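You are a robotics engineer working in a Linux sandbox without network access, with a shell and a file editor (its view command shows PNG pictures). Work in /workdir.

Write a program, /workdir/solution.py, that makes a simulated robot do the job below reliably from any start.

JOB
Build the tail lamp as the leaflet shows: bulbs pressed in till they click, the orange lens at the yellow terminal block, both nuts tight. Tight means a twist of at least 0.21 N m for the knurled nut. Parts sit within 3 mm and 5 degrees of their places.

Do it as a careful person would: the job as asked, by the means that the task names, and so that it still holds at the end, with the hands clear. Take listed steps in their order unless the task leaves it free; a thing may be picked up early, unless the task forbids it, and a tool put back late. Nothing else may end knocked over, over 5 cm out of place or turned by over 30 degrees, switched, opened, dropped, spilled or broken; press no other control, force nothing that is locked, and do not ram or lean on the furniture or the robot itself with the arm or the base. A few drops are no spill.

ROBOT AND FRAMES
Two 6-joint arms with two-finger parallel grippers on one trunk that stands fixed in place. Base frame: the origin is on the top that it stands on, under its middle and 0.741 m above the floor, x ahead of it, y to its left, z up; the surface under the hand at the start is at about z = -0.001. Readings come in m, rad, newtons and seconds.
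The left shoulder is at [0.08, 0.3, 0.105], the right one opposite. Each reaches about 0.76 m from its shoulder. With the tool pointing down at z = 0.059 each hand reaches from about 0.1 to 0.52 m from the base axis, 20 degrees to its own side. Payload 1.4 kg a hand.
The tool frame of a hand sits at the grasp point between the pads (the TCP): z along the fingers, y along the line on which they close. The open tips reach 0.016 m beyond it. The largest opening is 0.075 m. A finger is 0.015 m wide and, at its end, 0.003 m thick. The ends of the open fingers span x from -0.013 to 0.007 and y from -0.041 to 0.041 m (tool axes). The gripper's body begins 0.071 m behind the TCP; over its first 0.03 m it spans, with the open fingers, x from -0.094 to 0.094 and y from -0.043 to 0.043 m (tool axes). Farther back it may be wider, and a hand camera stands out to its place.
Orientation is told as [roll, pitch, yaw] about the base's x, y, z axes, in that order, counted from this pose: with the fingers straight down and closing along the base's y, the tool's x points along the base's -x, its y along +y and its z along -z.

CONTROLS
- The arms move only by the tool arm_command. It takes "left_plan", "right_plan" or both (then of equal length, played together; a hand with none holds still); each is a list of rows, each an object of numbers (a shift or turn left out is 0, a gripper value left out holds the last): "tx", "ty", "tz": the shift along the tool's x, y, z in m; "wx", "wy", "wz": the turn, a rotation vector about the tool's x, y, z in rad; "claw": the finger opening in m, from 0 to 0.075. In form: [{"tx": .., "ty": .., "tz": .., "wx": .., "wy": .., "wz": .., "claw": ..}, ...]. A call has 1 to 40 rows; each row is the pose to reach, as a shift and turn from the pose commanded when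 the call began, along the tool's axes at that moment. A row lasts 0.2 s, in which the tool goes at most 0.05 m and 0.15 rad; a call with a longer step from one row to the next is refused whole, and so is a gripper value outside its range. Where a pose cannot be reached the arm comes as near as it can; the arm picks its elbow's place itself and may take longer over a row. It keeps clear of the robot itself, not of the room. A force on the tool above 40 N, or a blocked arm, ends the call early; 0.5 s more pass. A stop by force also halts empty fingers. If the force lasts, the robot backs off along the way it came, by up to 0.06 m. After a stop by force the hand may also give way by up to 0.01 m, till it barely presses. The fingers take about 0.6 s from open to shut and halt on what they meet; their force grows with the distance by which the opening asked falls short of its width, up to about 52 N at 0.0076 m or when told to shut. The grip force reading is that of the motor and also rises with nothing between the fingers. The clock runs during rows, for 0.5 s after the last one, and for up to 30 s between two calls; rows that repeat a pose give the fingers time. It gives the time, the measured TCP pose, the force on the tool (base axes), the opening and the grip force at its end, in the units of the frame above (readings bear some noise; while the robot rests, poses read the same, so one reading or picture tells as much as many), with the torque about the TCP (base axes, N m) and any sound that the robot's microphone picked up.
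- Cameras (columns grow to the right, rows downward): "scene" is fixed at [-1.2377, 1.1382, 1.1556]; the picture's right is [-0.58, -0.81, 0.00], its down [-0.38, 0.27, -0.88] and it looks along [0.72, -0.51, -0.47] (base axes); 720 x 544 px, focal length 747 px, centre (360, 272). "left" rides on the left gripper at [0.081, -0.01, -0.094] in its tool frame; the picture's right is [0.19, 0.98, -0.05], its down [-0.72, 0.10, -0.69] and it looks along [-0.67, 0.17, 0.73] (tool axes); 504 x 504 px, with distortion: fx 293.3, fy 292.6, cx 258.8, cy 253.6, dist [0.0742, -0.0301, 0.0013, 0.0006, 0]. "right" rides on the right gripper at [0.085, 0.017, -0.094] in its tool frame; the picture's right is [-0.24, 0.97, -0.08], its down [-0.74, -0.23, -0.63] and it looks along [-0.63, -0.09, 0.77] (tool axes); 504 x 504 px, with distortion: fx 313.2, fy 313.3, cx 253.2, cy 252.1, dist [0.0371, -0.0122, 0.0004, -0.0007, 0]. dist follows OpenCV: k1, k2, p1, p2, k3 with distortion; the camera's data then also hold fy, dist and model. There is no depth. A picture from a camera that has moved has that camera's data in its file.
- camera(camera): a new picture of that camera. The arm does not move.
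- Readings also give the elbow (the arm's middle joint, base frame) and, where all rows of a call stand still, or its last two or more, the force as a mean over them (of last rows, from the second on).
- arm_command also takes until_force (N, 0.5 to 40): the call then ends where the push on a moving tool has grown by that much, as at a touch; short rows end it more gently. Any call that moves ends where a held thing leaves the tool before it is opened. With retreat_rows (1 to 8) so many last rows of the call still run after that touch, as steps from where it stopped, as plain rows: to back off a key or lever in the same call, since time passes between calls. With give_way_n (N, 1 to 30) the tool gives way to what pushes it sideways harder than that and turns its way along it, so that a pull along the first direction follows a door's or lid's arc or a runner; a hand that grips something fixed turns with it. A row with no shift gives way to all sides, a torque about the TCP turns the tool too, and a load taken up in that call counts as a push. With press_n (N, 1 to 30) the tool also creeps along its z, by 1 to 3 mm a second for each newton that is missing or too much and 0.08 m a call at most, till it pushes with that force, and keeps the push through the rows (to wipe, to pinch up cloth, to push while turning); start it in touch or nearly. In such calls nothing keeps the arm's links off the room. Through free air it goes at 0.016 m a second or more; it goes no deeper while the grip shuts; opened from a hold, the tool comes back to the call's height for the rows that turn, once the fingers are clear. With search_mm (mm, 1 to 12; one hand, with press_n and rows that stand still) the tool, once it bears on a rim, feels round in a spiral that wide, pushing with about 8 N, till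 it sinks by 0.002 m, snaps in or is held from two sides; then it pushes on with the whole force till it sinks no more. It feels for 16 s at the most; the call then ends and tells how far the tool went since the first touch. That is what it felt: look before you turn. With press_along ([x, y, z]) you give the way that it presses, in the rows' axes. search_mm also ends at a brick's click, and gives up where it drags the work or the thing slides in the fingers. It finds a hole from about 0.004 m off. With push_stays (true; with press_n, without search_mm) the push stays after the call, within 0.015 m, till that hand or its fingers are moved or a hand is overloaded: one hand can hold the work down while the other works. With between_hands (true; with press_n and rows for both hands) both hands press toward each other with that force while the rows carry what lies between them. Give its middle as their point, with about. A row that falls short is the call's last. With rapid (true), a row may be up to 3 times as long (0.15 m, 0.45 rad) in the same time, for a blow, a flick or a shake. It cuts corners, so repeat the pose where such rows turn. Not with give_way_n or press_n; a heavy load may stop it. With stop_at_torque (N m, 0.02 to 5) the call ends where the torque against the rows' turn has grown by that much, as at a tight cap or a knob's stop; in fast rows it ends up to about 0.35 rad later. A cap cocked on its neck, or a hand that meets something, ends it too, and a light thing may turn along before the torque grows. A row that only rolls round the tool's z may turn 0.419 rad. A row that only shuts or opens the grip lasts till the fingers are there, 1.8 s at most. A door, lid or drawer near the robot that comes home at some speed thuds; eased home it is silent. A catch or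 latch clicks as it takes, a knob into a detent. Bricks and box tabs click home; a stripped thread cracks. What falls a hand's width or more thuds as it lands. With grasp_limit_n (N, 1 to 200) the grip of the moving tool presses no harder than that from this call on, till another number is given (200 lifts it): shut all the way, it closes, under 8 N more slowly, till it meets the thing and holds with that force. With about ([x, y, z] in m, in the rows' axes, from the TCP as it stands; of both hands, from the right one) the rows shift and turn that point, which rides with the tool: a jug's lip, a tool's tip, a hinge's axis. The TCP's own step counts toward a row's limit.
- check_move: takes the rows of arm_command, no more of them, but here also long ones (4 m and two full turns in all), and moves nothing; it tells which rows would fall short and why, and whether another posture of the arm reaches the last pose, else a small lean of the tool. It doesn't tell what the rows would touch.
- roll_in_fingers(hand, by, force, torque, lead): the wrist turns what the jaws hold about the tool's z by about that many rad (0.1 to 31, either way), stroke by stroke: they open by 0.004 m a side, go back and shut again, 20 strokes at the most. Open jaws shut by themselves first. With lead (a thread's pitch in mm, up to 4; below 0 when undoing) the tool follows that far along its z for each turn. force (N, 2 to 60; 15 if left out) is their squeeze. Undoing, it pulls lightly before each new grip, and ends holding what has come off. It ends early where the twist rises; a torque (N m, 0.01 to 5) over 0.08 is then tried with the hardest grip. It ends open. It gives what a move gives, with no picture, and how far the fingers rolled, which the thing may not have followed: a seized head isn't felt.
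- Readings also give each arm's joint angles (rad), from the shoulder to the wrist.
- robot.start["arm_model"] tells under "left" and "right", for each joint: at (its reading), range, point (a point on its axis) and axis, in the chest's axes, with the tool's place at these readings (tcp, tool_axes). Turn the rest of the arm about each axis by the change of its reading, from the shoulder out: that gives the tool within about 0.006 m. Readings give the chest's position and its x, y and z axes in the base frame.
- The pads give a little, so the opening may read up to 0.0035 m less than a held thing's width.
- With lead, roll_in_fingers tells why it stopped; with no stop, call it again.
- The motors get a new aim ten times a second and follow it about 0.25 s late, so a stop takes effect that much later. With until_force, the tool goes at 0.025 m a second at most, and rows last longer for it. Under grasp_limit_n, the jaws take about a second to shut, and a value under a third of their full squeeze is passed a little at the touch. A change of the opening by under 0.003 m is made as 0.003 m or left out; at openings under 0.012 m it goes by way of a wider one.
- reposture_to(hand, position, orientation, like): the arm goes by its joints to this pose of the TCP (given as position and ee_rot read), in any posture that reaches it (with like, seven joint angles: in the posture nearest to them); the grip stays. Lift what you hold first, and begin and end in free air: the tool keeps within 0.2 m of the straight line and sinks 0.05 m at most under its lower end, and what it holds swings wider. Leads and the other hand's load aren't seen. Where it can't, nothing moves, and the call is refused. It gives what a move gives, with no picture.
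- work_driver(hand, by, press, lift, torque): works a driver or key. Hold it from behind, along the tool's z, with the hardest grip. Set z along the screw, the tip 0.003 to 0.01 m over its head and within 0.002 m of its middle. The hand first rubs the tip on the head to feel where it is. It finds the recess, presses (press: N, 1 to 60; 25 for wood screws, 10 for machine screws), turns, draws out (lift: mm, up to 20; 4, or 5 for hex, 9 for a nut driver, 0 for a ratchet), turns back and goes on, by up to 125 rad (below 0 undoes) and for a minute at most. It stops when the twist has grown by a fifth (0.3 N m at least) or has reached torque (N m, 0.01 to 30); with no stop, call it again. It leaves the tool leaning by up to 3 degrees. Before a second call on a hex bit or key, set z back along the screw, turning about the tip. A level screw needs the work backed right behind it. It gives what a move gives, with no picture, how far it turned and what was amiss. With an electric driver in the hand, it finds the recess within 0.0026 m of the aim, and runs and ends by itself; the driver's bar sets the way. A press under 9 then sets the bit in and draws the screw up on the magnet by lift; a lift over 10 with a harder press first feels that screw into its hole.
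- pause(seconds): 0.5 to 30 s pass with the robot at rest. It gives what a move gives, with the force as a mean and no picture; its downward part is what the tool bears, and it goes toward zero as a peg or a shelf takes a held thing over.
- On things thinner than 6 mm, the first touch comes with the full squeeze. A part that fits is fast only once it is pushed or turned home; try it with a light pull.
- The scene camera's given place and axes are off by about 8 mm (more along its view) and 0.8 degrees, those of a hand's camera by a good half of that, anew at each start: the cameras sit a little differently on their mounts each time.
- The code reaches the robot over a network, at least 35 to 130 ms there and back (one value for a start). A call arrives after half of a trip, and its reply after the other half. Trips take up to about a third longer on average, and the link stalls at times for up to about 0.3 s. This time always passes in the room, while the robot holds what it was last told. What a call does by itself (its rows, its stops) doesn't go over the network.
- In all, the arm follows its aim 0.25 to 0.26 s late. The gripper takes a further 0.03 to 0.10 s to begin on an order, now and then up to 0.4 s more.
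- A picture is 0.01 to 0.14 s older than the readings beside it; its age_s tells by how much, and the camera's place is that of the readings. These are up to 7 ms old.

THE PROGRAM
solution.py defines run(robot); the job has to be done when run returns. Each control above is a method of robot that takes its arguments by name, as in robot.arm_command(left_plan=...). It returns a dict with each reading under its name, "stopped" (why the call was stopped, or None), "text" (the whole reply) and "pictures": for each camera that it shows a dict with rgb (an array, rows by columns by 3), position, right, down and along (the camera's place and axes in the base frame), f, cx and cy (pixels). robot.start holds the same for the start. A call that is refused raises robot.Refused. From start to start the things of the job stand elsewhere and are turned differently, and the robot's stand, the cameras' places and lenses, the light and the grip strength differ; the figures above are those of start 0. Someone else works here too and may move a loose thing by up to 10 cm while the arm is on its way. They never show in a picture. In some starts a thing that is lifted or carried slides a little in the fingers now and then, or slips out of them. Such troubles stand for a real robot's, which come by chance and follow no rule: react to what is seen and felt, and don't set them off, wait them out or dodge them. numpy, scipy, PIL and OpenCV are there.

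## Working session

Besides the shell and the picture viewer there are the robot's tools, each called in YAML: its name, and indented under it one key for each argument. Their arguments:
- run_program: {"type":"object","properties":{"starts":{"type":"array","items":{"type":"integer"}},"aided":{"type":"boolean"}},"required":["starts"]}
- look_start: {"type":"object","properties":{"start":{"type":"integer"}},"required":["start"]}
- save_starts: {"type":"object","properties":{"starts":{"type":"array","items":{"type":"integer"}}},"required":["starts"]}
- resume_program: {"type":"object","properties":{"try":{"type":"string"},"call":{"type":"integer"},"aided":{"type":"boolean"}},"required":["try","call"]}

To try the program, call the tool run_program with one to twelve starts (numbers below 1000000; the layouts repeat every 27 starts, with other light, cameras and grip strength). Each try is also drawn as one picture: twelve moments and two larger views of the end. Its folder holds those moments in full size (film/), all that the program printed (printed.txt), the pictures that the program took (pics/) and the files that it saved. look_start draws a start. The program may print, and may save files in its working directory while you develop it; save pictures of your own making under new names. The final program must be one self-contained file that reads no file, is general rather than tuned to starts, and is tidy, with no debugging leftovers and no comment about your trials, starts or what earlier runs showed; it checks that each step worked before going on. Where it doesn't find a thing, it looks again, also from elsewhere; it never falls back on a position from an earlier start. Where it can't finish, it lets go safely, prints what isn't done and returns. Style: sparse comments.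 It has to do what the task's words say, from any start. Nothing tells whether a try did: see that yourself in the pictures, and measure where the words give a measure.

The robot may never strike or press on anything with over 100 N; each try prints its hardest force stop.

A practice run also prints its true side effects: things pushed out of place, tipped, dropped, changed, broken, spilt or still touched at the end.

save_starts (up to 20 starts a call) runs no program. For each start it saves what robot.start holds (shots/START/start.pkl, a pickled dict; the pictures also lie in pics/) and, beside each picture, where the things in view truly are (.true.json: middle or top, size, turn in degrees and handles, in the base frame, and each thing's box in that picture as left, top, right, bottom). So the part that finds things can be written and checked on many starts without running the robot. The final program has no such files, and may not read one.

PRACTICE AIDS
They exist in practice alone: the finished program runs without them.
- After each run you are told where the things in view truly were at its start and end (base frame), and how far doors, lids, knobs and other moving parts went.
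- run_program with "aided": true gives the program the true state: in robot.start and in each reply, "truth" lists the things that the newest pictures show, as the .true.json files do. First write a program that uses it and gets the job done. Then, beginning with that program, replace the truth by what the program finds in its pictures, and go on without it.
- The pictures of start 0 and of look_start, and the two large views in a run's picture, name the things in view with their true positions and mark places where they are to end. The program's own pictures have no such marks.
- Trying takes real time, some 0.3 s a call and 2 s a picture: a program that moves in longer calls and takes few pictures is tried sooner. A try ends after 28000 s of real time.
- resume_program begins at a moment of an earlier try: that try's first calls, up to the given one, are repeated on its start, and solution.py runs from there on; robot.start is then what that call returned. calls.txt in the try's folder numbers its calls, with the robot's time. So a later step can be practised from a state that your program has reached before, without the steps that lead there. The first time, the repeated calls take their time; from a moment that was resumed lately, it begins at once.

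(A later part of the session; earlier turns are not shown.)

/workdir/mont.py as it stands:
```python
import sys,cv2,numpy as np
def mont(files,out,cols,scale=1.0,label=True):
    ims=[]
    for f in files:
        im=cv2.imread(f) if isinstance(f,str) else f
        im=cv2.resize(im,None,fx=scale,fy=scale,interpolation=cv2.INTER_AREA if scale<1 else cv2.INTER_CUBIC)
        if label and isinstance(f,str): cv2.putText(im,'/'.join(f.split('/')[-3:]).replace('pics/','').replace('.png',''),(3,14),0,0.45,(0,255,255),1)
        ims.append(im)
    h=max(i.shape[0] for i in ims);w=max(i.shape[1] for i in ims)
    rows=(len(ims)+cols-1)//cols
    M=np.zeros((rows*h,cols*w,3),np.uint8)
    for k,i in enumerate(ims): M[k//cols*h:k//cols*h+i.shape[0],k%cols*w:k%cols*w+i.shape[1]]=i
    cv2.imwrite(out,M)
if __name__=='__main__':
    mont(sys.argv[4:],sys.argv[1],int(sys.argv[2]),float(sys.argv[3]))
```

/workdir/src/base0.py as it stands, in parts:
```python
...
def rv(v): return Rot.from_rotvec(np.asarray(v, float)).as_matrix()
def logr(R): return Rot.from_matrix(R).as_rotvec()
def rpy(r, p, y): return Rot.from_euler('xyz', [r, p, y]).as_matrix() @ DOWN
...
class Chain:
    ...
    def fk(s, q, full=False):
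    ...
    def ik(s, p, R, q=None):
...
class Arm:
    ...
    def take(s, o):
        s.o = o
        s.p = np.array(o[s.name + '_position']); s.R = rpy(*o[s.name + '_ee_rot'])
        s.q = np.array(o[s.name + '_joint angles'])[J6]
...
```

View /workdir/v/a.png

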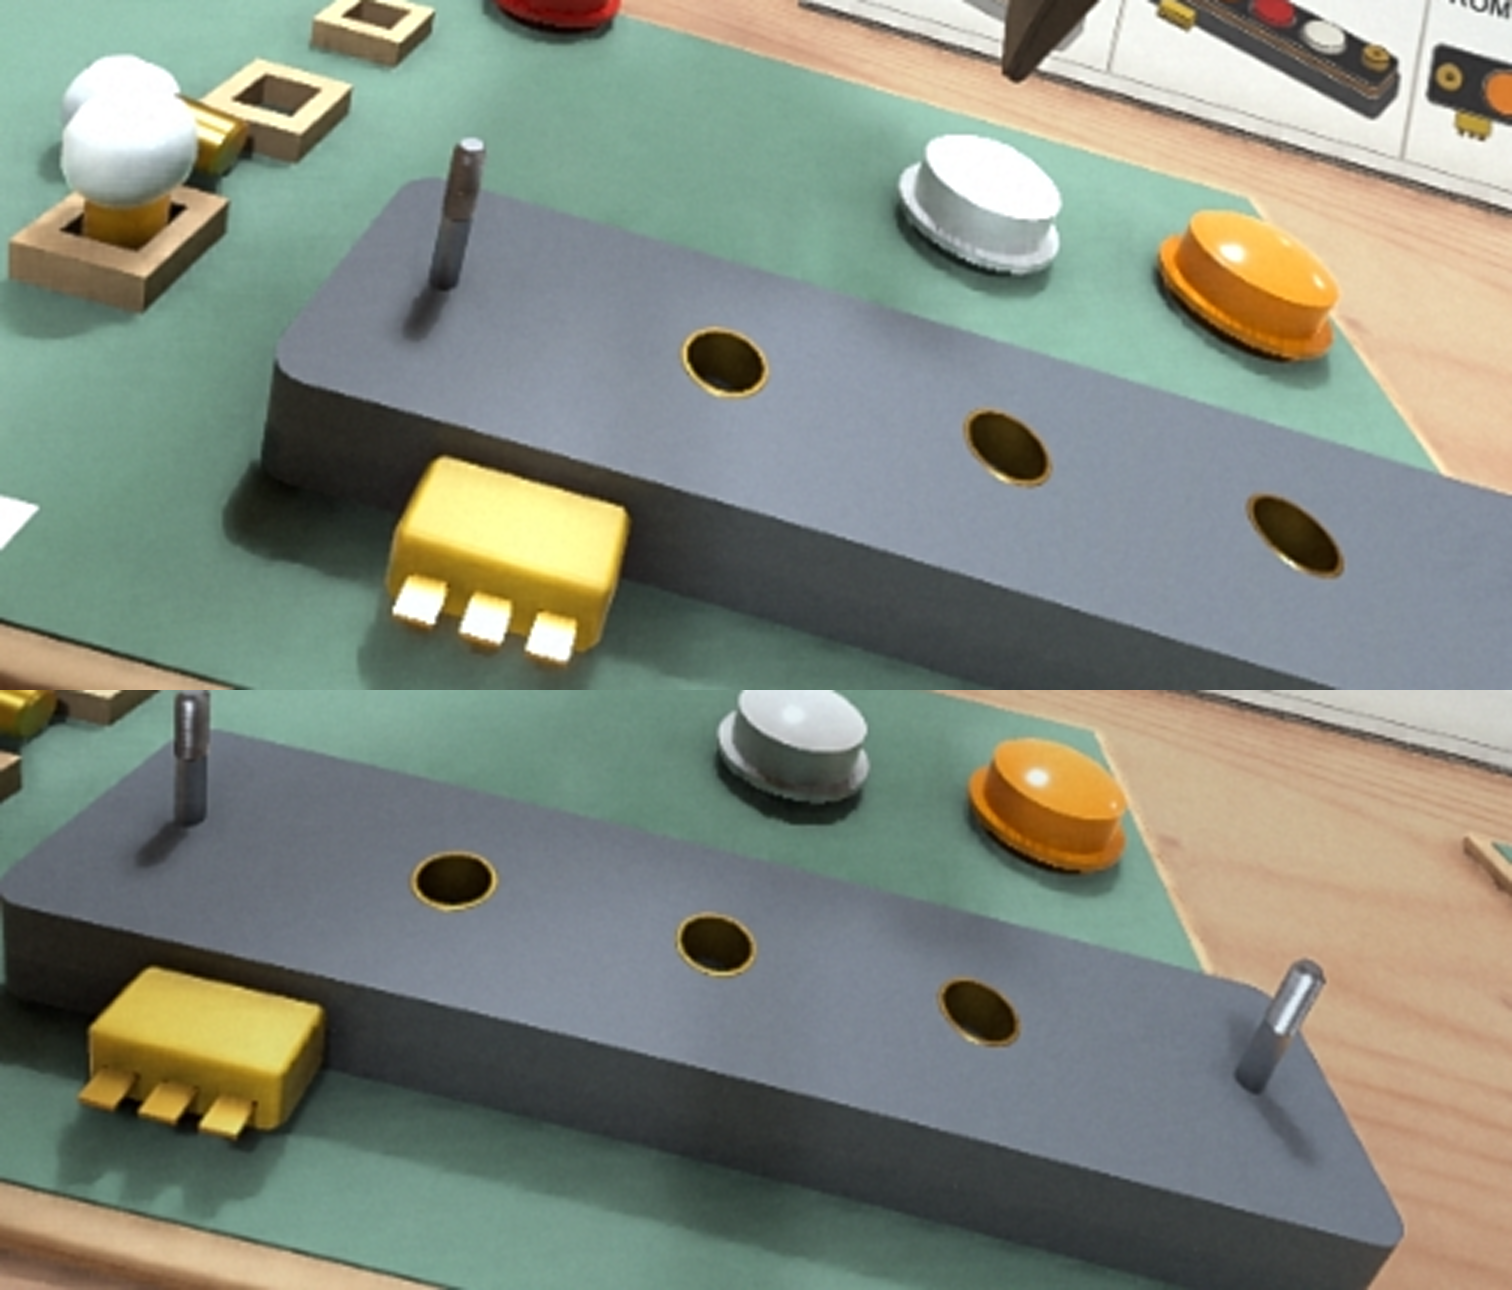

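```bash
cd /workdir && mkdir -p dev && cat > dev/vis0.py <<'E'
import sys; sys.path[:0]=['/workdir','/workdir/src']
import pickle, cv2, numpy as np
from base0 import *
from mont import mont
np.set_printoptions(suppress=True, linewidth=200)
def T4(R,t):
    M=np.eye(4); M[:3,:3]=R; M[:3,3]=t; return M
def ap(M,P): return P@M[:3,:3].T+M[:3,3]
inv=np.linalg.inv
class View:
    def __init__(s,pic):
        s.rgb=pic['rgb']; s.f=np.array([pic['f'],pic.get('fy',pic['f'])]); s.c=np.array([pic['cx'],pic['cy']])-0.5; s.d=np.array(pic.get('dist',np.zeros(5)),float)
        s.T=T4(Rot.from_matrix(np.c_[pic['right'],pic['down'],pic['along']]).as_matrix(),pic['position'])
        s.img=cv2.GaussianBlur(np.sqrt(s.rgb.astype(np.float32)+8)*16,(0,0),0.7)
    def pix(s,Pc):
        z=np.maximum(Pc[...,2],1e-3); x=np.clip(Pc[...,0]/z,-1.5,1.5); y=np.clip(Pc[...,1]/z,-1.5,1.5); r=np.minimum(x*x+y*y,2.2)
        k1,k2,p1,p2,k3=s.d; g=1+r*(k1+r*(k2+r*k3))
        return np.stack([x*g+2*p1*x*y+p2*(r+2*x*x), y*g+p1*(r+2*y*y)+2*p2*x*y],-1)*s.f+s.c
    def sample(s,uv,img=None):
        uv=uv.astype(np.float32)
        return cv2.remap(s.img if img is None else img,uv[...,0],uv[...,1],cv2.INTER_LINEAR,borderMode=cv2.BORDER_REPLICATE)
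def circle(c,r,n=24):
    a=np.arange(n)*2*np.pi/n; N=np.c_[np.cos(a),np.sin(a),0*a]
    return np.array(c)+r*N, np.c_[-N[:,1],N[:,0],0*a], N
def rrect(a,b,r,z,nl=30,ns=8):
    P,N=[],[]
    for sg in(1,-1):
        x=np.linspace(-a+r,a-r,nl); P.append(np.c_[x,0*x+sg*b,0*x+z]); N.append(np.tile([0,sg,0],(nl,1)))
        y=np.linspace(-b+r,b-r,ns); P.append(np.c_[0*y+sg*a,y,0*y+z]); N.append(np.tile([sg,0,0],(ns,1)))
        for s2 in(1,-1):
            t=np.array([.25,.5,.75])*np.pi/2; n=np.c_[sg*np.cos(t),s2*np.sin(t),0*t]
            P.append([sg*(a-r),s2*(b-r),z]+r*n); N.append(n)
    P=np.vstack(P);N=np.vstack(N).astype(float)
    return P,np.c_[-N[:,1],N[:,0],0*N[:,0]],N
def cyl_sides(c,r,z0,z1,eye,n=6):
    d=eye[:2]-c; D=np.linalg.norm(d); a0=np.arctan2(d[1],d[0]); h=np.arccos(min(1,r/D))
    z=np.linspace(z0,z1,n)
    P=np.vstack([np.c_[0*z+c[0]+r*np.cos(a),0*z+c[1]+r*np.sin(a),z] for a in(a0-h,a0+h)])
    return P,np.tile([0,0,1.],(2*n,1))
def match(v,M,P,Tn,rng):
    uv=v.pix(ap(M,P)); t=v.pix(ap(M,P+Tn*2e-4))-uv; t/=np.linalg.norm(t,axis=1)[:,None]+1e-12
    n=np.c_[-t[:,1],t[:,0]]
    s=np.arange(-rng-1,rng+1.01,0.5)
    prof=sum(v.sample(uv[:,None]+n[:,None]*s[None,:,None]+k*t[:,None]) for k in(-1,0,1))/3
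    g=np.linalg.norm(prof[:,2:]-prof[:,:-2],axis=2); s=s[1:-1]
    pk=(g[:,1:-1]>=g[:,:-2])&(g[:,1:-1]>g[:,2:])
    sc=np.where(pk,np.sqrt(g[:,1:-1])*np.exp(-0.5*(s[1:-1]/rng/0.8)**2),0)
    k=sc.argmax(1)+1; i=np.arange(len(k))
    a,b,c=g[i,k-1],g[i,k],g[i,k+1]
    off=s[k]+0.25*(a-c)/np.minimum(a-2*b+c,-1e-6)
    ok=(sc.max(1)>0)&(b>2.0)&(uv>3).all(1)&(uv<500).all(1)
    if hasattr(v,'mask'): ok&=v.mask[np.clip(uv[:,1],0,503).astype(int),np.clip(uv[:,0],0,503).astype(int)]
    off=np.where(ok,off,0)
    return uv+n*off[:,None],n,ok*np.minimum(b/6,1)
def draw(v,items,scale=2):
    im=cv2.resize(v.rgb[...,::-1],None,fx=scale,fy=scale,interpolation=cv2.INTER_CUBIC)
    for uv,col in items:
        for p in uv: cv2.circle(im,tuple(np.round(((p+.5)*scale-.5)*16).astype(int)),16,col,-1,cv2.LINE_AA,4)
    return im
def handmask(log,arm):
    S=np.array([cv2.GaussianBlur(l['pic']['rgb'].max(2),(0,0),1) for l in log if l['arm']==arm])
    m=np.percentile(S,80,axis=0)<125; m[:150]=0
    return cv2.dilate(cv2.morphologyEx(m.astype(np.uint8),cv2.MORPH_CLOSE,np.ones((15,15))),np.ones((9,9)))==0
E
cat > dev/t1.py <<'E'
from vis0 import *
D=pickle.load(open('/workdir/runs/005_start5/log.pkl','rb')); log=D['log']
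T={t['name']:t for t in D['start']['truth']}
h=T['lamp housing']; H=T4(rv([0,0,np.radians(h['yaw'])]),h['centre'][:2]+[h['foot_top_z'][0]])
P=np.vstack([rrect(.131,.030,.006,.025)[0]]+[circle([x,0,.025],.007)[0] for x in(-.055,0,.055)]+[np.c_[np.full(8,x),np.zeros(8),np.linspace(.025,.055,8)] for x in(-.11,.11)])+[0,.008,0]
ims=[]
for i in [0,3,6,15,33,63]:
    v=View(log[i]['pic']); ims.append(draw(v,[(v.pix(ap(inv(v.T)@H,P)),(0,0,255))],1)[:300])
mont(ims,'/workdir/v/a.png',3)
E
cd dev && python3 t1.py
```

```text
(no output)
```

View /workdir/v/a.png

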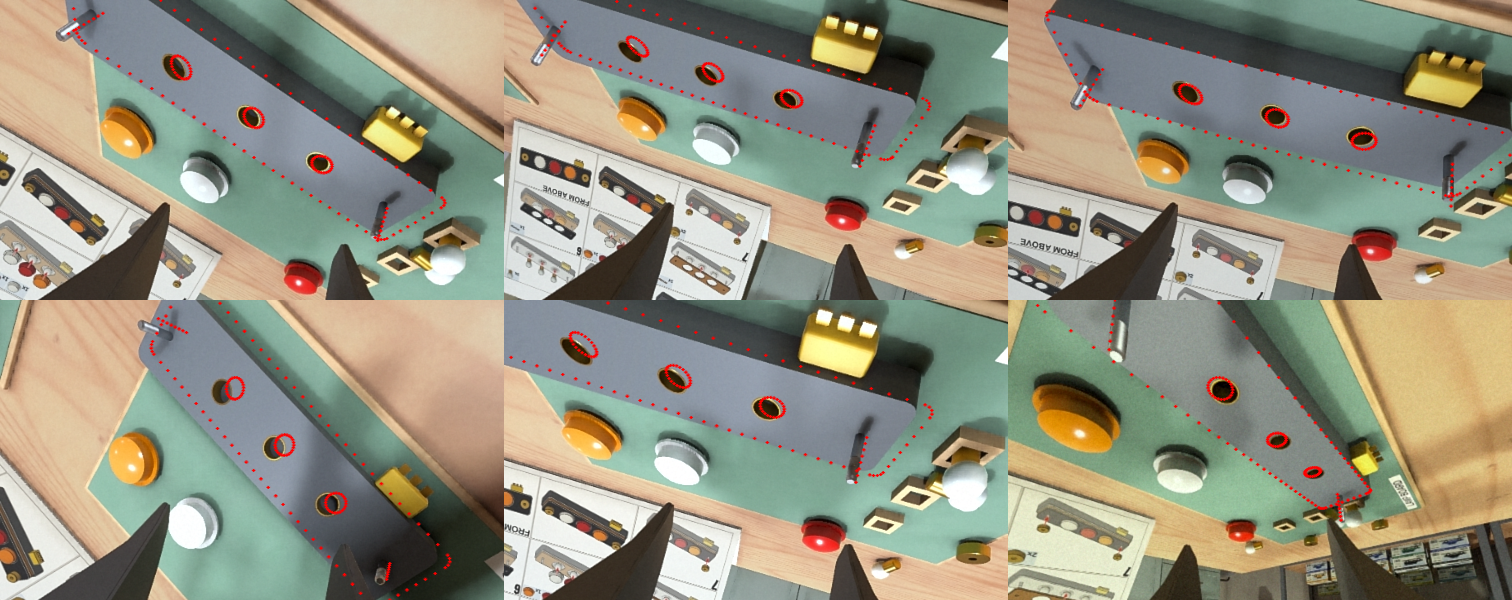

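```bash
cd /workdir && cat > dev/t2.py <<'E'
from vis0 import *
from scipy.optimize import least_squares
import sys
def model(g,eye):
    b,r,h,pit,rr,sx,sr,bx,by,ba,bb=g
    P,T,N=rrect(.131,b,r,h,40,10)
    P2,T2,N2=rrect(.131,b,r,0,20,6)
    parts=[(P,T)]+[circle([x,0,h],rr,20)[:2] for x in(-pit,0,pit)]+[cyl_sides(np.array([x,0]),sr,h+.003,.052,eye,8) for x in(-sx,sx)]
    B,TB,_=rrect(ba,bb,.002,0,40,30); parts.append((B+[bx,by,0],TB))
    return np.vstack([p[0] for p in parts]),np.vstack([p[1] for p in parts])
def dT(x): return T4(rv(x[3:]),x[:3])
def fitview(v,M,g,s,ranges,board=True):
    for rng in ranges:
        P,Tn=model(g,inv(M)[:3,3]/s); P=P*s
        uv,n,w=match(v,M,P,Tn,rng)
        if not board: w[-152:]=0
        c=T4(np.eye(3),M[:3,3])
        f=lambda x:np.r_[w*((v.pix(ap(c@dT(x)@inv(c)@M,P))-uv)*n).sum(1),x[:3]*20,x[3:]*5]
        r=least_squares(f,np.zeros(6),loss='cauchy',f_scale=max(.3,rng/6),max_nfev=10)
        M=c@dT(r.x)@inv(c)@M
    res=r.fun[:-6]
    return M,(w*np.exp(-(res/.5)**2)).sum()
st=int(sys.argv[1])
D=pickle.load(open(f'/workdir/runs/005_start{st}/log.pkl','rb')); log=D['log']
T={t['name']:t for t in D['start']['truth']}
s=T['lamp board']['size'][0]/.42
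h=T['lamp housing']; H=T4(rv([0,0,np.radians(h['yaw'])]),h['centre'][:2]+[h['foot_top_z'][0]])@T4(np.eye(3),[0,.008*s,0])
bc=ap(inv(H),np.array(T['lamp board']['centre']))/s
print(s,bc)
g=np.array([.030,.006,.025,.055,.0075,.11,.003,bc[0],bc[1],.206,.126])
masks={a:handmask(log,a) for a in('left','right')}
idx=list(range(36))+list(range(60,72)); V=[];Ms=[]
for i in idx:
    v=View(log[i]['pic']); v.mask=masks[log[i]['arm']]; M0=inv(v.T)@H
    c=[fitview(v,dT(np.array([0,0,0,a,b,0]))@M0,g,s,[12,8,5,3,2],False) for a,b in[(0,0),(.03,0),(-.03,0),(0,.03),(0,-.03)]]
    M,sc=max(c,key=lambda t:t[1]); V.append(v);Ms.append(M)
for rng in [7,5,3,2,2]:
    eyes=[inv(M)[:3,3]/s for M in Ms]
    mt=[match(v,M,model(g,e)[0]*s,model(g,e)[1],rng) for v,M,e in zip(V,Ms,eyes)]
    for it in range(5):
        ng=len(g); N=ng+6*len(V); A=np.eye(N)*10; B=np.zeros(N); allr=[]
        for k,(v,M,e,(uv,n,w)) in enumerate(zip(V,Ms,eyes,mt)):
            f=lambda x:((v.pix(ap(dT(x[ng:])@M,model(g+x[:ng],e)[0]*s))-uv)*n).sum(1)
            r=f(np.zeros(ng+6)); J=np.array([(f(d)-r)/1e-6 for d in np.eye(ng+6)*1e-6]).T
            ww=w/(1+(r/max(.25,rng/8))**2); ii=np.r_[:ng,ng+6*k:ng+6*k+6]
            A[np.ix_(ii,ii)]+=J.T@(J*ww[:,None]); B[ii]-=J.T@(ww*r); allr.append(np.median(abs(r[w>.5])))
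        x=np.linalg.solve(A,B); g=g+x[:ng]; Ms=[dT(x[ng+6*k:ng+6*k+6])@M for k,M in enumerate(Ms)]
    print(rng,(g*1e3).round(2),np.median(allr))
print(np.round(allr,2))
pickle.dump(dict(idx=idx,C=[H@inv(M) for M in Ms],res=allr,H=H,s=s),open(f'cal{st}.pkl','wb'))
mont([draw(V[k],[(V[k].pix(ap(Ms[k],model(g,eyes[k])[0]*s)),(0,0,255))],1.5)[:400] for k in(0,6,15,33,39,44)],f'/workdir/v/a{st}.png',2)
E
cd dev && (time python3 t2.py 5 & python3 t2.py 1 > o1.txt; wait; cat o1.txt; python3 t2.py 4)
```

```text
0.9952380952380953 [-0.0699788   0.06555885  0.        ]
7 [ 30.14   8.8   24.8   56.02   7.42 111.95   2.71 -70.1   65.68 204.87 124.92] 0.18725074957501164
5 [ 30.07   8.49  24.86  56.04   7.41 111.98   2.75 -70.13  65.19 204.37 124.31] 0.12597973847394162
3 [ 30.07   8.48  24.84  56.05   7.41 112.     2.78 -70.12  65.17 204.36 124.3 ] 0.11549945321227273
2 [ 30.07   8.48  24.84  56.05   7.41 112.     2.79 -70.09  65.17 204.34 124.3 ] 0.10870457999329038
2 [ 30.07   8.48  24.84  56.05   7.41 112.     2.8  -70.09  65.16 204.33 124.29] 0.10751436708992798
[0.09 0.09 0.12 0.11 0.1  0.12 0.1  0.11 0.09 0.09 0.09 0.11 0.1  0.11 0.09 0.08 0.1  0.08 0.14 0.08 0.09 0.12 0.07 0.09 0.07 0.16 0.11 0.1  0.12 0.09 0.13 0.08 0.1  0.11 0.13 0.08 0.14 0.13 0.14
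 0.14 0.13 0.27 0.16 0.16 0.17 0.13 0.12 0.13]
1.0642857142857143 [-0.06981277  0.06589084  0.        ]
7 [ 30.14   8.94  24.76  56.08   7.43 111.87   2.59 -69.8   65.35 204.65 124.58] 0.2028654187728682
5 [ 30.11   8.76  24.67  56.08   7.42 111.98   2.68 -69.95  65.13 204.42 124.27] 0.14339999148391086
3 [ 30.11   8.78  24.63  56.09   7.43 112.03   2.74 -69.99  65.09 204.35 124.23] 0.13211629150784165
2 [ 30.11   8.78  24.62  56.1    7.43 112.06   2.75 -70.02  65.08 204.35 124.22] 0.12861643366532946
2 [ 30.11   8.77  24.63  56.11   7.43 112.07   2.76 -70.02  65.09 204.35 124.23] 0.12769189781135246
[0.15 0.12 0.12 0.14 0.14 0.11 0.13 0.1  0.13 0.15 0.1  0.14 0.12 0.16 0.17 0.09 0.09 0.11 0.15 0.16 0.15 0.14 0.13 0.14 0.09 0.15 0.1  0.12 0.1  0.12 0.34 0.22 0.11 0.11 0.13 0.12 0.15 0.14 0.12
 0.14 0.11 0.16 0.12 0.13 0.1  0.12 0.13 0.15]
0.9333333333333335 [-0.06985122  0.06472058  0.00107143]
7 [ 30.09   7.92  24.32  55.93   7.43 111.82   2.7  -69.53  64.69 204.96 126.13] 0.4881560170768636
5 [ 30.06   8.14  23.8   55.97   7.43 112.01   2.72 -69.62  64.2  203.69 124.96] 0.36184727270153605
3 [ 30.02   8.25  23.81  55.99   7.43 112.03   2.77 -69.81  64.03 203.34 124.12] 0.2561801181456994
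2 [ 30.02   8.29  24.14  55.99   7.43 112.05   2.79 -69.84  64.46 203.63 124.02] 0.21078226354262083
2 [ 30.04   8.28  24.63  55.98   7.44 112.05   2.79 -69.78  65.04 204.13 124.27] 0.16961753957435
[0.12 0.14 0.16 0.15 0.14 0.12 0.14 0.17 0.14 0.14 0.13 0.16 0.12 0.55 0.27 0.16 0.14 0.13 0.13 0.28 0.15 0.12 0.4  0.1  0.16 0.14 0.13 0.24 0.26 0.46 0.36 0.2  0.13 0.28 0.14 0.31 0.5  0.49 0.53
 0.3  0.56 0.52 0.57 0.52 0.48 0.47 0.37 0.42]
real	0m24.639s
user	0m24.211s
sys	0m0.263s
```

View /workdir/v/a5.png

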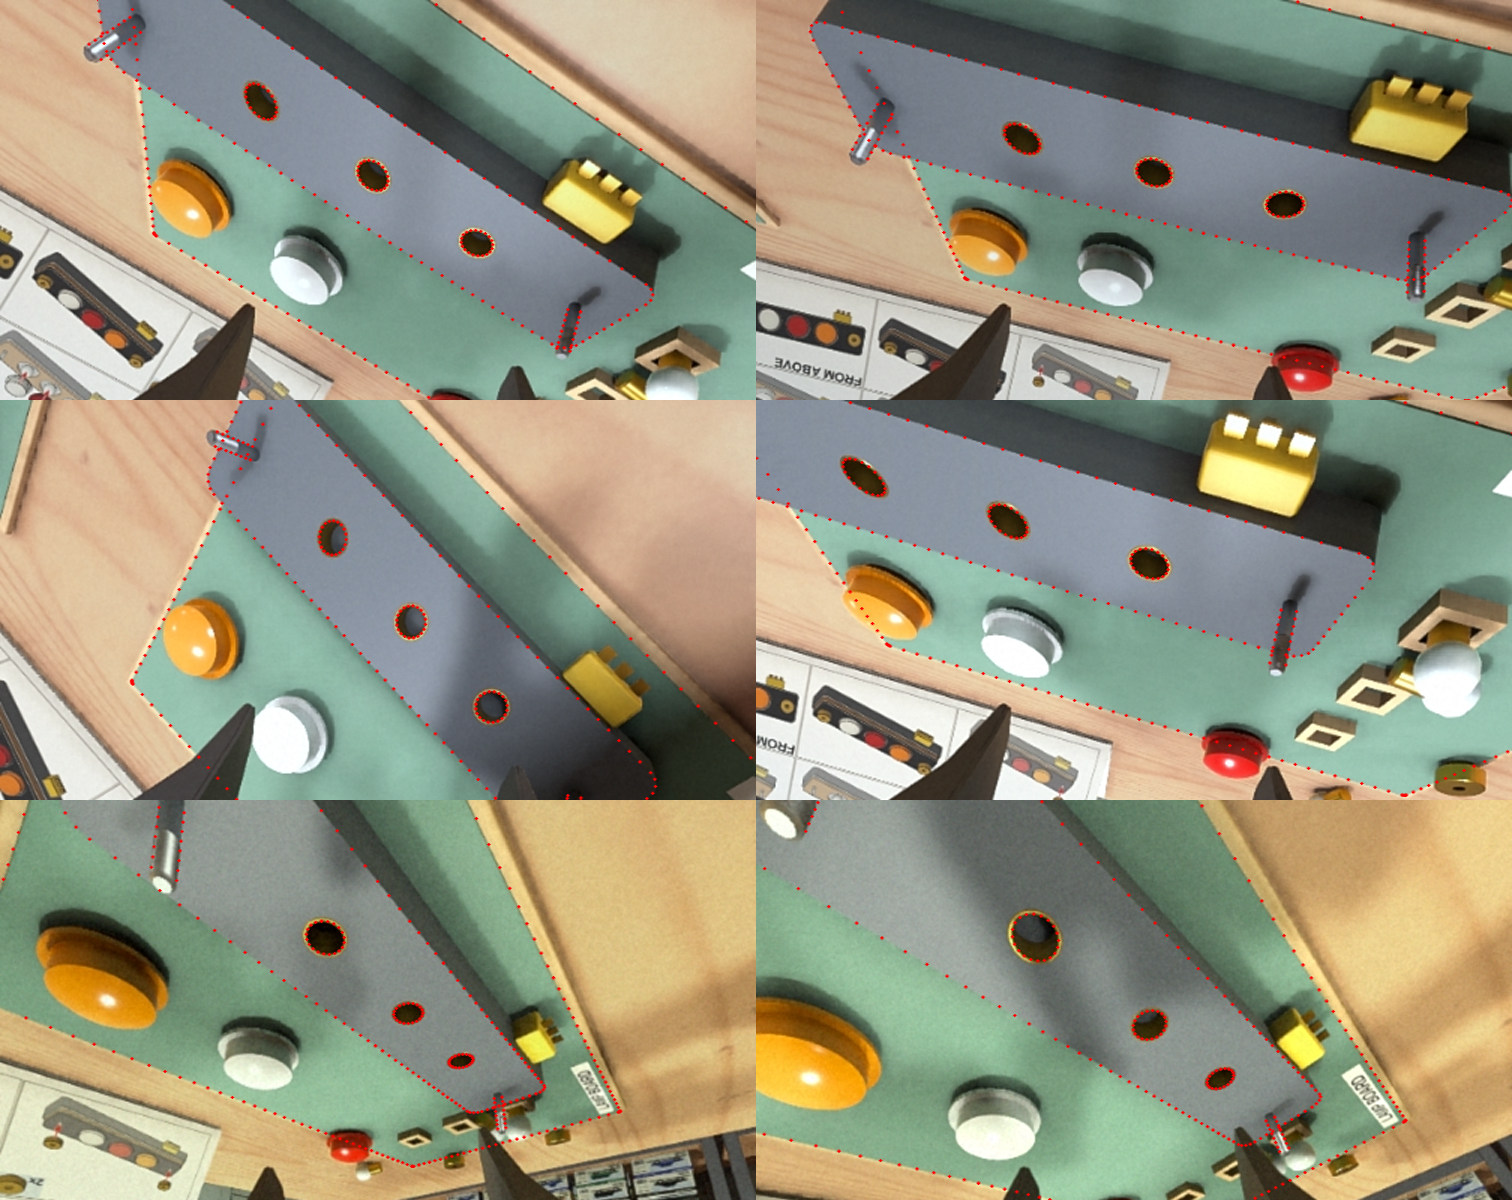

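```bash
cd /workdir
cat > dev/t3.py <<'E'
from vis0 import *
from scipy.optimize import least_squares
def dT(x): return T4(rv(x[3:]),x[:3])
def grav(ch,q):
    p,R,A,P=ch.fk(q,True)
    ms=[(1,(P[1]+P[2])/2,1.3),(2,(P[2]+P[3])/2,1.0),(3,(P[3]+P[4])/2,.45),(4,P[5],.4),(5,p-R[:,2]*.1,.8)]
    return np.array([sum(m*A[j]@np.cross(c-P[j],[0,0,-9.81]) for k,c,m in ms if k>=j) for j in range(6)])
for st in(5,1,4):
    D=pickle.load(open(f'/workdir/runs/005_start{st}/log.pkl','rb')); log=D['log']; K=pickle.load(open(f'cal{st}.pkl','rb'))
    for arm in('left','right'):
        ch=Chain(D['start'],arm)
        S=[(log[i],C,log[i-1]) for i,C,r in zip(K['idx'],K['C'],K['res']) if r<.2 and log[i]['arm']==arm]
        if len(S)<5: continue
        E=[];F=[]
        for l,C,_ in S:
            v=View(l['pic']); E.append(np.r_[(C[:3,3]-v.T[:3,3])*1e3,np.degrees(l['R'].T@logr(C[:3,:3]@v.T[:3,:3].T))])
            p,R=ch.fk(l['q']); F.append(np.r_[(p-l['p'])*1e3,np.degrees(logr(R@l['R'].T))])
            l['M']=inv(T4(l['R'],l['p']))@v.T; l['tau']=grav(ch,l['q']); l['T']=v.T
        print(st,arm,len(S),'raw mean',np.mean(E,0).round(2),'sd',np.std(E,0).round(2),'fk',np.abs(F).max(0).round(2),'mount sd',np.std([l['M'][:3,3]*1e3 for l,_,_ in S],0).round(2))
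        if arm=='right': continue
        for name,use in [('off',[1,0,0,0,0]),('off+sag',[1,1,0,0,0]),('off+sag+gravlash',[1,1,1,0,0]),('+dirlash',[1,1,1,1,0]),('+gain',[1,1,1,1,1])]:
            def res(x):
                o=[]
                for l,C,lp in S:
                    X=x[12:].reshape(5,6)*np.array(use)[:,None]
                    dq=X[0]+X[1]*l['tau']+X[2]*np.tanh(l['tau']/.1)+X[3]*np.tanh((l['q']-lp['q'])/.02)+X[4]*(l['q']-ch.at)
                    p,R=ch.fk(l['q']+dq); p0,R0=ch.fk(l['q'])
                    M=dT(x[6:12])@T4(R,p)@inv(T4(R0,p0))@l['T']@dT(x[:6])
                    o.append(np.r_[(M[:3,3]-C[:3,3])*1e3,np.degrees(l['R'].T@logr(M[:3,:3]@C[:3,:3].T))*4])
                return np.r_[np.ravel(o),x[:3]/.005,x[3:6]/.01,x[6:9]/.001,x[9:11]/.0005,x[11]/.006,x[12:]/.05]
            r=least_squares(res,np.zeros(42),loss='soft_l1')
            e=r.fun[:len(S)*6].reshape(-1,6)/[1,1,1,4,4,4]
            print('  ',name,'rms',np.sqrt((e**2).mean(0)).round(2),'mount',(r.x[:6]*1e3).round(1))
            if name in('+dirlash',): print((r.x[12:].reshape(5,6)*1e3).round(1)[:4])
E
cd dev && python3 t3.py
```

```text
5 left 36 raw mean [-5.04 -0.93  0.61 -1.39 -0.61  0.92] sd [2.06 2.23 2.96 0.75 1.39 0.27] fk [0.45 0.49 0.55 0.15 0.14 0.12] mount sd [0.17 0.23 0.16]
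   off rms [0.39 0.38 0.31 0.08 0.1  0.16] mount [ 0.9 -1.4 -4.4 10.4 -3.3 -3.2]
   off+sag rms [0.41 0.32 0.25 0.07 0.08 0.14] mount [ 1.  -1.7 -4.4 10.8 -2.9 -3. ]
   off+sag+gravlash rms [0.4  0.32 0.24 0.07 0.08 0.14] mount [ 1.  -1.7 -4.4 10.7 -3.  -3. ]
   +dirlash rms [0.3  0.31 0.25 0.05 0.07 0.07] mount [ 1.  -1.1 -4.7 10.  -3.1 -3.2]
[[ 18.3  -0.5  -2.5  -6.9  45.8 -10.4]
 [  0.    0.3  -0.    1.9   3.2   5. ]
 [ -0.   -0.5  -2.5   0.6  -0.5  -1.1]
 [ -2.1  -0.2  -0.2  -0.4  -1.2  -1.2]]
   +gain rms [0.28 0.3  0.24 0.06 0.07 0.06] mount [ 1.  -1.2 -4.5  8.7 -3.4 -3.4]
5 right 11 raw mean [-2.08 -3.15  0.17  0.85  0.05 -0.4 ] sd [1.27 0.89 0.89 0.27 0.35 0.12] fk [0.47 0.53 0.74 0.17 0.15 0.15] mount sd [0.22 0.18 0.16]
1 left 34 raw mean [ 2.11  3.01 -3.88  1.05  0.04  3.41] sd [8.04 7.07 3.23 0.93 1.18 0.31] fk [0.61 0.45 0.52 0.11 0.13 0.13] mount sd [0.18 0.2  0.2 ]
   off rms [0.61 0.59 0.44 0.21 0.21 0.21] mount [ 2.8  2.4  6.8  2.7 -2.9 -2.4]
   off+sag rms [0.48 0.47 0.43 0.19 0.2  0.18] mount [ 3.   1.1  7.9  2.4 -2.7 -2.1]
   off+sag+gravlash rms [0.44 0.45 0.42 0.15 0.15 0.18] mount [ 2.9  1.3  7.8  2.5 -2.6 -2.1]
   +dirlash rms [0.44 0.4  0.39 0.15 0.14 0.15] mount [ 2.9  1.4  7.7  2.4 -2.6 -2.2]
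[[ -7.9 -10.5  -2.7 -10.7 -29.2 -69.1]
 [ -0.    0.3   2.    1.3  -8.9   5.6]
 [ -0.    4.3  -2.7   2.3   2.    1.6]
 [ -1.8  -0.3  -0.6   0.4  -0.4  -0.6]]
   +gain rms [0.45 0.41 0.38 0.13 0.14 0.15] mount [ 2.9  1.3  7.8  3.2 -2.2 -1.8]
1 right 12 raw mean [-10.51   8.58  -3.05   1.97   0.17   1.42] sd [1.89 2.52 1.8  0.21 0.97 0.21] fk [0.67 0.41 0.51 0.15 0.09 0.13] mount sd [0.25 0.2  0.23]
4 left 26 raw mean [-4.22  5.29 -1.44  1.87  1.18  0.87] sd [15.24  4.18  8.77  3.69  2.38  2.56] fk [0.42 0.36 0.34 0.1  0.16 0.08] mount sd [0.21 0.13 0.23]
   off rms [15.35  4.06  7.85  4.17  1.58  2.45] mount [ 2.2 -4.4 -6.   3.1 -0.2  0.4]
   off+sag rms [15.23  4.13  7.76  4.17  1.58  2.46] mount [ 2.5 -5.  -5.4  4.1  0.2  0.6]
   off+sag+gravlash rms [15.19  4.16  7.86  4.11  1.55  2.43] mount [ 2.7 -5.5 -5.   4.1  0.6  1. ]
   +dirlash rms [15.08  3.93  7.83  4.07  1.53  2.46] mount [ 2.5 -4.9 -4.9  2.7 -0.   0.5]
[[-33.2 -14.3 -10.1  25.2 -40.2 -45.6]
 [ -0.    2.2   5.6 -14.   -7.2  17.1]
 [  0.   -4.3 -10.1   6.7   0.8  -7.2]
 [ -3.4  -1.2  -0.6  -1.7  -1.7   0.6]]
   +gain rms [14.86  3.92  7.65  3.99  1.51  2.42] mount [ 2.6 -7.7 -2.9  5.2 -0.9 -0.4]
```

```bash
cd /workdir
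cat src/base0.py > solution.py; cat >> solution.py <<'E'

def run(robot):
    np.set_printoptions(suppress=True, linewidth=200)
    import pickle
    L = Arm(robot, 'left')
    p0 = np.array([0.27, 0.14, 0.12]); R0 = rpy(0, 0, 0)
    o = robot.check_move(left_plan=[dict(tx=0.1, ty=-0.1), dict(tx=0.3, tz=-0.1)])
    print(o)
    o = robot.check_move(left_plan=[dict(tx=0.1, ty=-0.1)])
    print(o)
    o = robot.reposture_to(hand='left', position=list(p0), orientation=[0, 0, 0]); print(o['text'])
    L.take(o); L.cp, L.cR = p0, R0
    q0, _ = L.chain.ik(p0, R0, L.q)
    log = []
    def goq(q, n=1):
        p, R = L.chain.fk(q)
        d = L.cR.T @ (p - L.cp); w = logr(L.cR.T @ R)
        rows = [dict(zip(('tx', 'ty', 'tz', 'wx', 'wy', 'wz'), map(float, np.r_[d, w] * k / n))) for k in range(1, n + 1)]
        L.take(robot.arm_command(left_plan=rows)); L.cp, L.cR = p, R
        log.append((q.copy(), L.q.copy(), L.chain.ik(L.p, L.R, L.q)[0]))
    seq = np.r_[np.arange(0, 40, 1), np.arange(40, -40, -2), np.arange(-40, 60, 5), np.arange(60, -60, -10)] * 1e-3
    for a in seq: goq(q0 + a * np.array([1, 1, -1, 1, 1, 1]))
    for a in np.r_[np.arange(-60, 60, 10), np.arange(60, -40, -5)] * 1e-3: goq(q0 + a * np.array([1, 1, -1, 1, 1, 1]), 5)
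    pickle.dump((q0, log), open('log.pkl', 'wb'))
E
```

```text
(no output)
```

run_program:
  starts: [1,5]

```text
start 1: the program ran to its end; ended at 143 s after 147 calls; force stops 0; side effects: none; picture: runs/006_start1/film.png
truly, at the start (base frame, m): lamp housing middle [0.233, 0.138, 0.031], turned -88.0 degrees; reflector plate middle [0.252, -0.292, 0.014], turned -88.0 degrees; cork gasket middle [0.325, -0.292, 0.015], turned 91.0 degrees; lamp bezel middle [0.403, -0.288, 0.013], turned 92.0 degrees; orange lens middle [0.349, 0.03, 0.016], turned -134.0 degrees; red lens middle [0.361, 0.23, 0.016], turned -75.0 degrees; white lens middle [0.324, 0.12, 0.016], turned -130.0 degrees; push-in bulb middle [0.247, 0.33, 0.021], turned -164.0 degrees; push-in bulb middle [0.305, 0.332, 0.021], turned -61.0 degrees; push-in bulb middle [0.407, 0.308, 0.012], turned 116.0 degrees; knurled nut middle [0.323, 0.371, 0.01], turned 153.0 degrees; knurled nut middle [0.383, 0.404, 0.01], turned -7.0 degrees; plate board middle [0.323, -0.29, 0.003], turned -88.0 degrees; lamp board middle [0.309, 0.215, 0.002], turned -88.0 degrees; tail lamp leaflet middle [0.602, -0.009, 0.126], turned -89.0 degrees
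truly, at the end (base frame, m): lamp housing middle [0.233, 0.138, 0.031], turned -88.0 degrees; reflector plate middle [0.252, -0.292, 0.014], turned -88.0 degrees; cork gasket middle [0.325, -0.292, 0.015], turned 91.0 degrees; lamp bezel middle [0.403, -0.288, 0.013], turned 92.0 degrees; red lens middle [0.361, 0.23, 0.016], turned -75.0 degrees; push-in bulb middle [0.247, 0.33, 0.021], turned -164.0 degrees; push-in bulb middle [0.305, 0.332, 0.021], turned -61.0 degrees; push-in bulb middle [0.407, 0.308, 0.012], turned 116.0 degrees; knurled nut middle [0.323, 0.371, 0.01], turned 153.0 degrees; knurled nut middle [0.383, 0.404, 0.01], turned -7.0 degrees; plate board middle [0.323, -0.29, 0.003], turned -88.0 degrees; lamp board middle [0.309, 0.215, 0.002], turned -88.0 degrees; tail lamp leaflet middle [0.602, -0.009, 0.126], turned -89.0 degrees
{'stopped': None, 'text': 'left hand would fall short: row 2 (row 2: joint 4 at its end (1 is at the shoulder); short by 0.122 m and 0.0 rad; no clear posture reaches the last pose from here)', 'left hand would fall short': 'row 2 (row 2: joint 4 at its end (1 is at the shoulder); short by 0.122 m and 0.0 rad; no clear posture reaches the last pose from here)', 'pictures': {}}
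{'stopped': None, 'text': 'every row is in reach', 'every row is in reach': '', 'pictures': {}}
time_s: 1.3
left_position: [0.2719, 0.1391, 0.1192]
left_ee_rot: [-0.002, 0.007, -0.005]
left_contact_force: [4.8, -1.9, 1.6]
left_moment: [-0.03, 0.09, -0.05]
left_finger_gap: 0.075
left_grip_force: 0.0
left_joint angles: [0.559, 0.119, 0.0, 1.723, 1.304, 1.566, 0.555]
left_elbow: [0.104, 0.2729, 0.3669]
right_position: [0.3962, -0.2954, 0.1192]
right_ee_rot: [0.009, 0.037, 0.0]
right_contact_force: [0.9, -0.4, 0.3]
right_moment: [0.0, 0.0, -0.02]
right_finger_gap: 0.075
right_grip_force: 0.1
right_joint angles: [0.009, 0.461, 0.0, 1.286, 1.431, 1.562, 0.009]
right_elbow: [0.1969, -0.2991, 0.3409]
chest position: [0.0, -0.0, 0.1051]
chest axes: [[1.0, 0.0, 0.0], [0.0, 1.0, 0.0], [0.0, 0.0, 1.0]]

start 5: the program ran to its end; ended at 138 s after 147 calls; force stops 0; side effects: none; picture: runs/006_start5/film.png
truly, at the start (base frame, m): lamp housing middle [0.282, 0.136, 0.035], turned -95.0 degrees; reflector plate middle [0.244, -0.298, 0.019], turned -95.0 degrees; cork gasket middle [0.318, -0.302, 0.02], turned 87.0 degrees; lamp bezel middle [0.392, -0.312, 0.018], turned 85.0 degrees; red lens middle [0.477, 0.256, 0.022], turned -10.0 degrees; white lens middle [0.396, 0.111, 0.022], turned 103.0 degrees; push-in bulb middle [0.317, 0.313, 0.026], turned 53.0 degrees; push-in bulb middle [0.35, 0.325, 0.018], turned -150.0 degrees; push-in bulb middle [0.548, 0.349, 0.01], turned -128.0 degrees; knurled nut middle [0.322, 0.423, 0.009], turned 39.0 degrees; knurled nut middle [0.436, 0.388, 0.016], turned -129.0 degrees; plate board middle [0.313, -0.304, 0.008], turned -95.0 degrees; lamp board middle [0.361, 0.199, 0.008], turned -95.0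 degrees; tail lamp leaflet middle [0.631, -0.063, 0.133], turned -96.0 degrees
truly, at the end (base frame, m): lamp housing middle [0.282, 0.136, 0.035], turned -95.0 degrees; reflector plate middle [0.244, -0.298, 0.019], turned -95.0 degrees; cork gasket middle [0.318, -0.302, 0.02], turned 87.0 degrees; lamp bezel middle [0.392, -0.312, 0.018], turned 85.0 degrees; red lens middle [0.477, 0.256, 0.022], turned -10.0 degrees; white lens middle [0.396, 0.111, 0.022], turned 103.0 degrees; push-in bulb middle [0.317, 0.313, 0.026], turned 53.0 degrees; push-in bulb middle [0.35, 0.325, 0.018], turned -150.0 degrees; push-in bulb middle [0.548, 0.349, 0.01], turned -128.0 degrees; knurled nut middle [0.322, 0.423, 0.009], turned 39.0 degrees; knurled nut middle [0.436, 0.388, 0.016], turned -129.0 degrees; plate board middle [0.313, -0.304, 0.008], turned -95.0 degrees; lamp board middle [0.361, 0.199, 0.008], turned -95.0 degrees; tail lamp leaflet middle [0.631, -0.063, 0.133], turned -96.0 degrees
{'stopped': None, 'text': 'left hand would fall short: row 2 (row 2: joint 4 at its end (1 is at the shoulder); short by 0.122 m and 0.0 rad; no clear posture reaches the last pose from here)', 'left hand would fall short': 'row 2 (row 2: joint 4 at its end (1 is at the shoulder); short by 0.122 m and 0.0 rad; no clear posture reaches the last pose from here)', 'pictures': {}}
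{'stopped': None, 'text': 'every row is in reach', 'every row is in reach': '', 'pictures': {}}
time_s: 1.2
left_position: [0.2717, 0.139, 0.119]
left_ee_rot: [-0.002, 0.01, 0.0]
left_contact_force: [3.3, -0.8, 2.0]
left_moment: [-0.07, 0.05, -0.06]
left_finger_gap: 0.075
left_grip_force: 0.0
left_joint angles: [0.559, 0.12, 0.0, 1.723, 1.306, 1.564, 0.557]
left_elbow: [0.104, 0.273, 0.3671]
right_position: [0.3971, -0.2952, 0.1184]
right_ee_rot: [0.007, 0.033, -0.004]
right_contact_force: [0.7, -0.5, -0.4]
right_moment: [0.0, 0.0, -0.02]
right_finger_gap: 0.075
right_grip_force: 0.0
right_joint angles: [0.009, 0.461, 0.0, 1.29, 1.426, 1.562, 0.01]
right_elbow: [0.1969, -0.2989, 0.342]
chest position: [0.0, -0.0001, 0.1049]
chest axes: [[1.0, 0.0, 0.0], [0.0, 1.0, 0.0], [0.0, 0.0, 1.0]]
```

```bash
cd /workdir && python3 -c "import matplotlib; print(matplotlib.__version__)"; cat > dev/plot.py <<'E'
import cv2,numpy as np
def plot(series,w=750,h=200,title='',lim=None):
    im=np.full((h,w,3),255,np.uint8)
    lo,hi=lim or (min(np.min(s) for s in series),max(np.max(s) for s in series))
    Y=lambda y:int(h-10-(y-lo)/(hi-lo+1e-12)*(h-20))
    for y in np.linspace(lo,hi,7): cv2.line(im,(30,Y(y)),(w,Y(y)),(220,220,220),1); cv2.putText(im,'%.3g'%y,(0,Y(y)+4),0,.35,(0,0,0),1)
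    for s,c in zip(series,[(0,0,220),(200,0,0),(0,150,0),(0,150,200),(150,0,150),(0,0,0)]):
        pts=np.array([(30+int(i*(w-35)/max(1,len(s)-1)),Y(y)) for i,y in enumerate(s)])
        cv2.polylines(im,[pts],False,c,1,cv2.LINE_AA)
        for p in pts: cv2.circle(im,tuple(p),1,c,-1)
    cv2.putText(im,title,(40,14),0,.5,(0,0,0),1)
    return im
E
python3 -c "
import sys;sys.path.append('dev')
import pickle,numpy as np
from plot import *; from mont import mont
ims=[]
D=[pickle.load(open(f'runs/006_start{s}/log.pkl','rb')) for s in (1,5)]
for j in range(6):
  for q0,log in D:
    a=np.array(log)*1e3
    ims.append(plot([a[:,1,j]-a[:,0,j],a[:,2,j]-a[:,0,j]],h=170,title='j%d'%j,lim=(-24,24)))
mont(ims,'v/a.png',2)
"
```

```text
Traceback (most recent call last):
  File "<string>", line 1, in <module>
    import matplotlib; print(matplotlib.__version__)
    ^^^^^^^^^^^^^^^^^
ModuleNotFoundError: No module named 'matplotlib'
```

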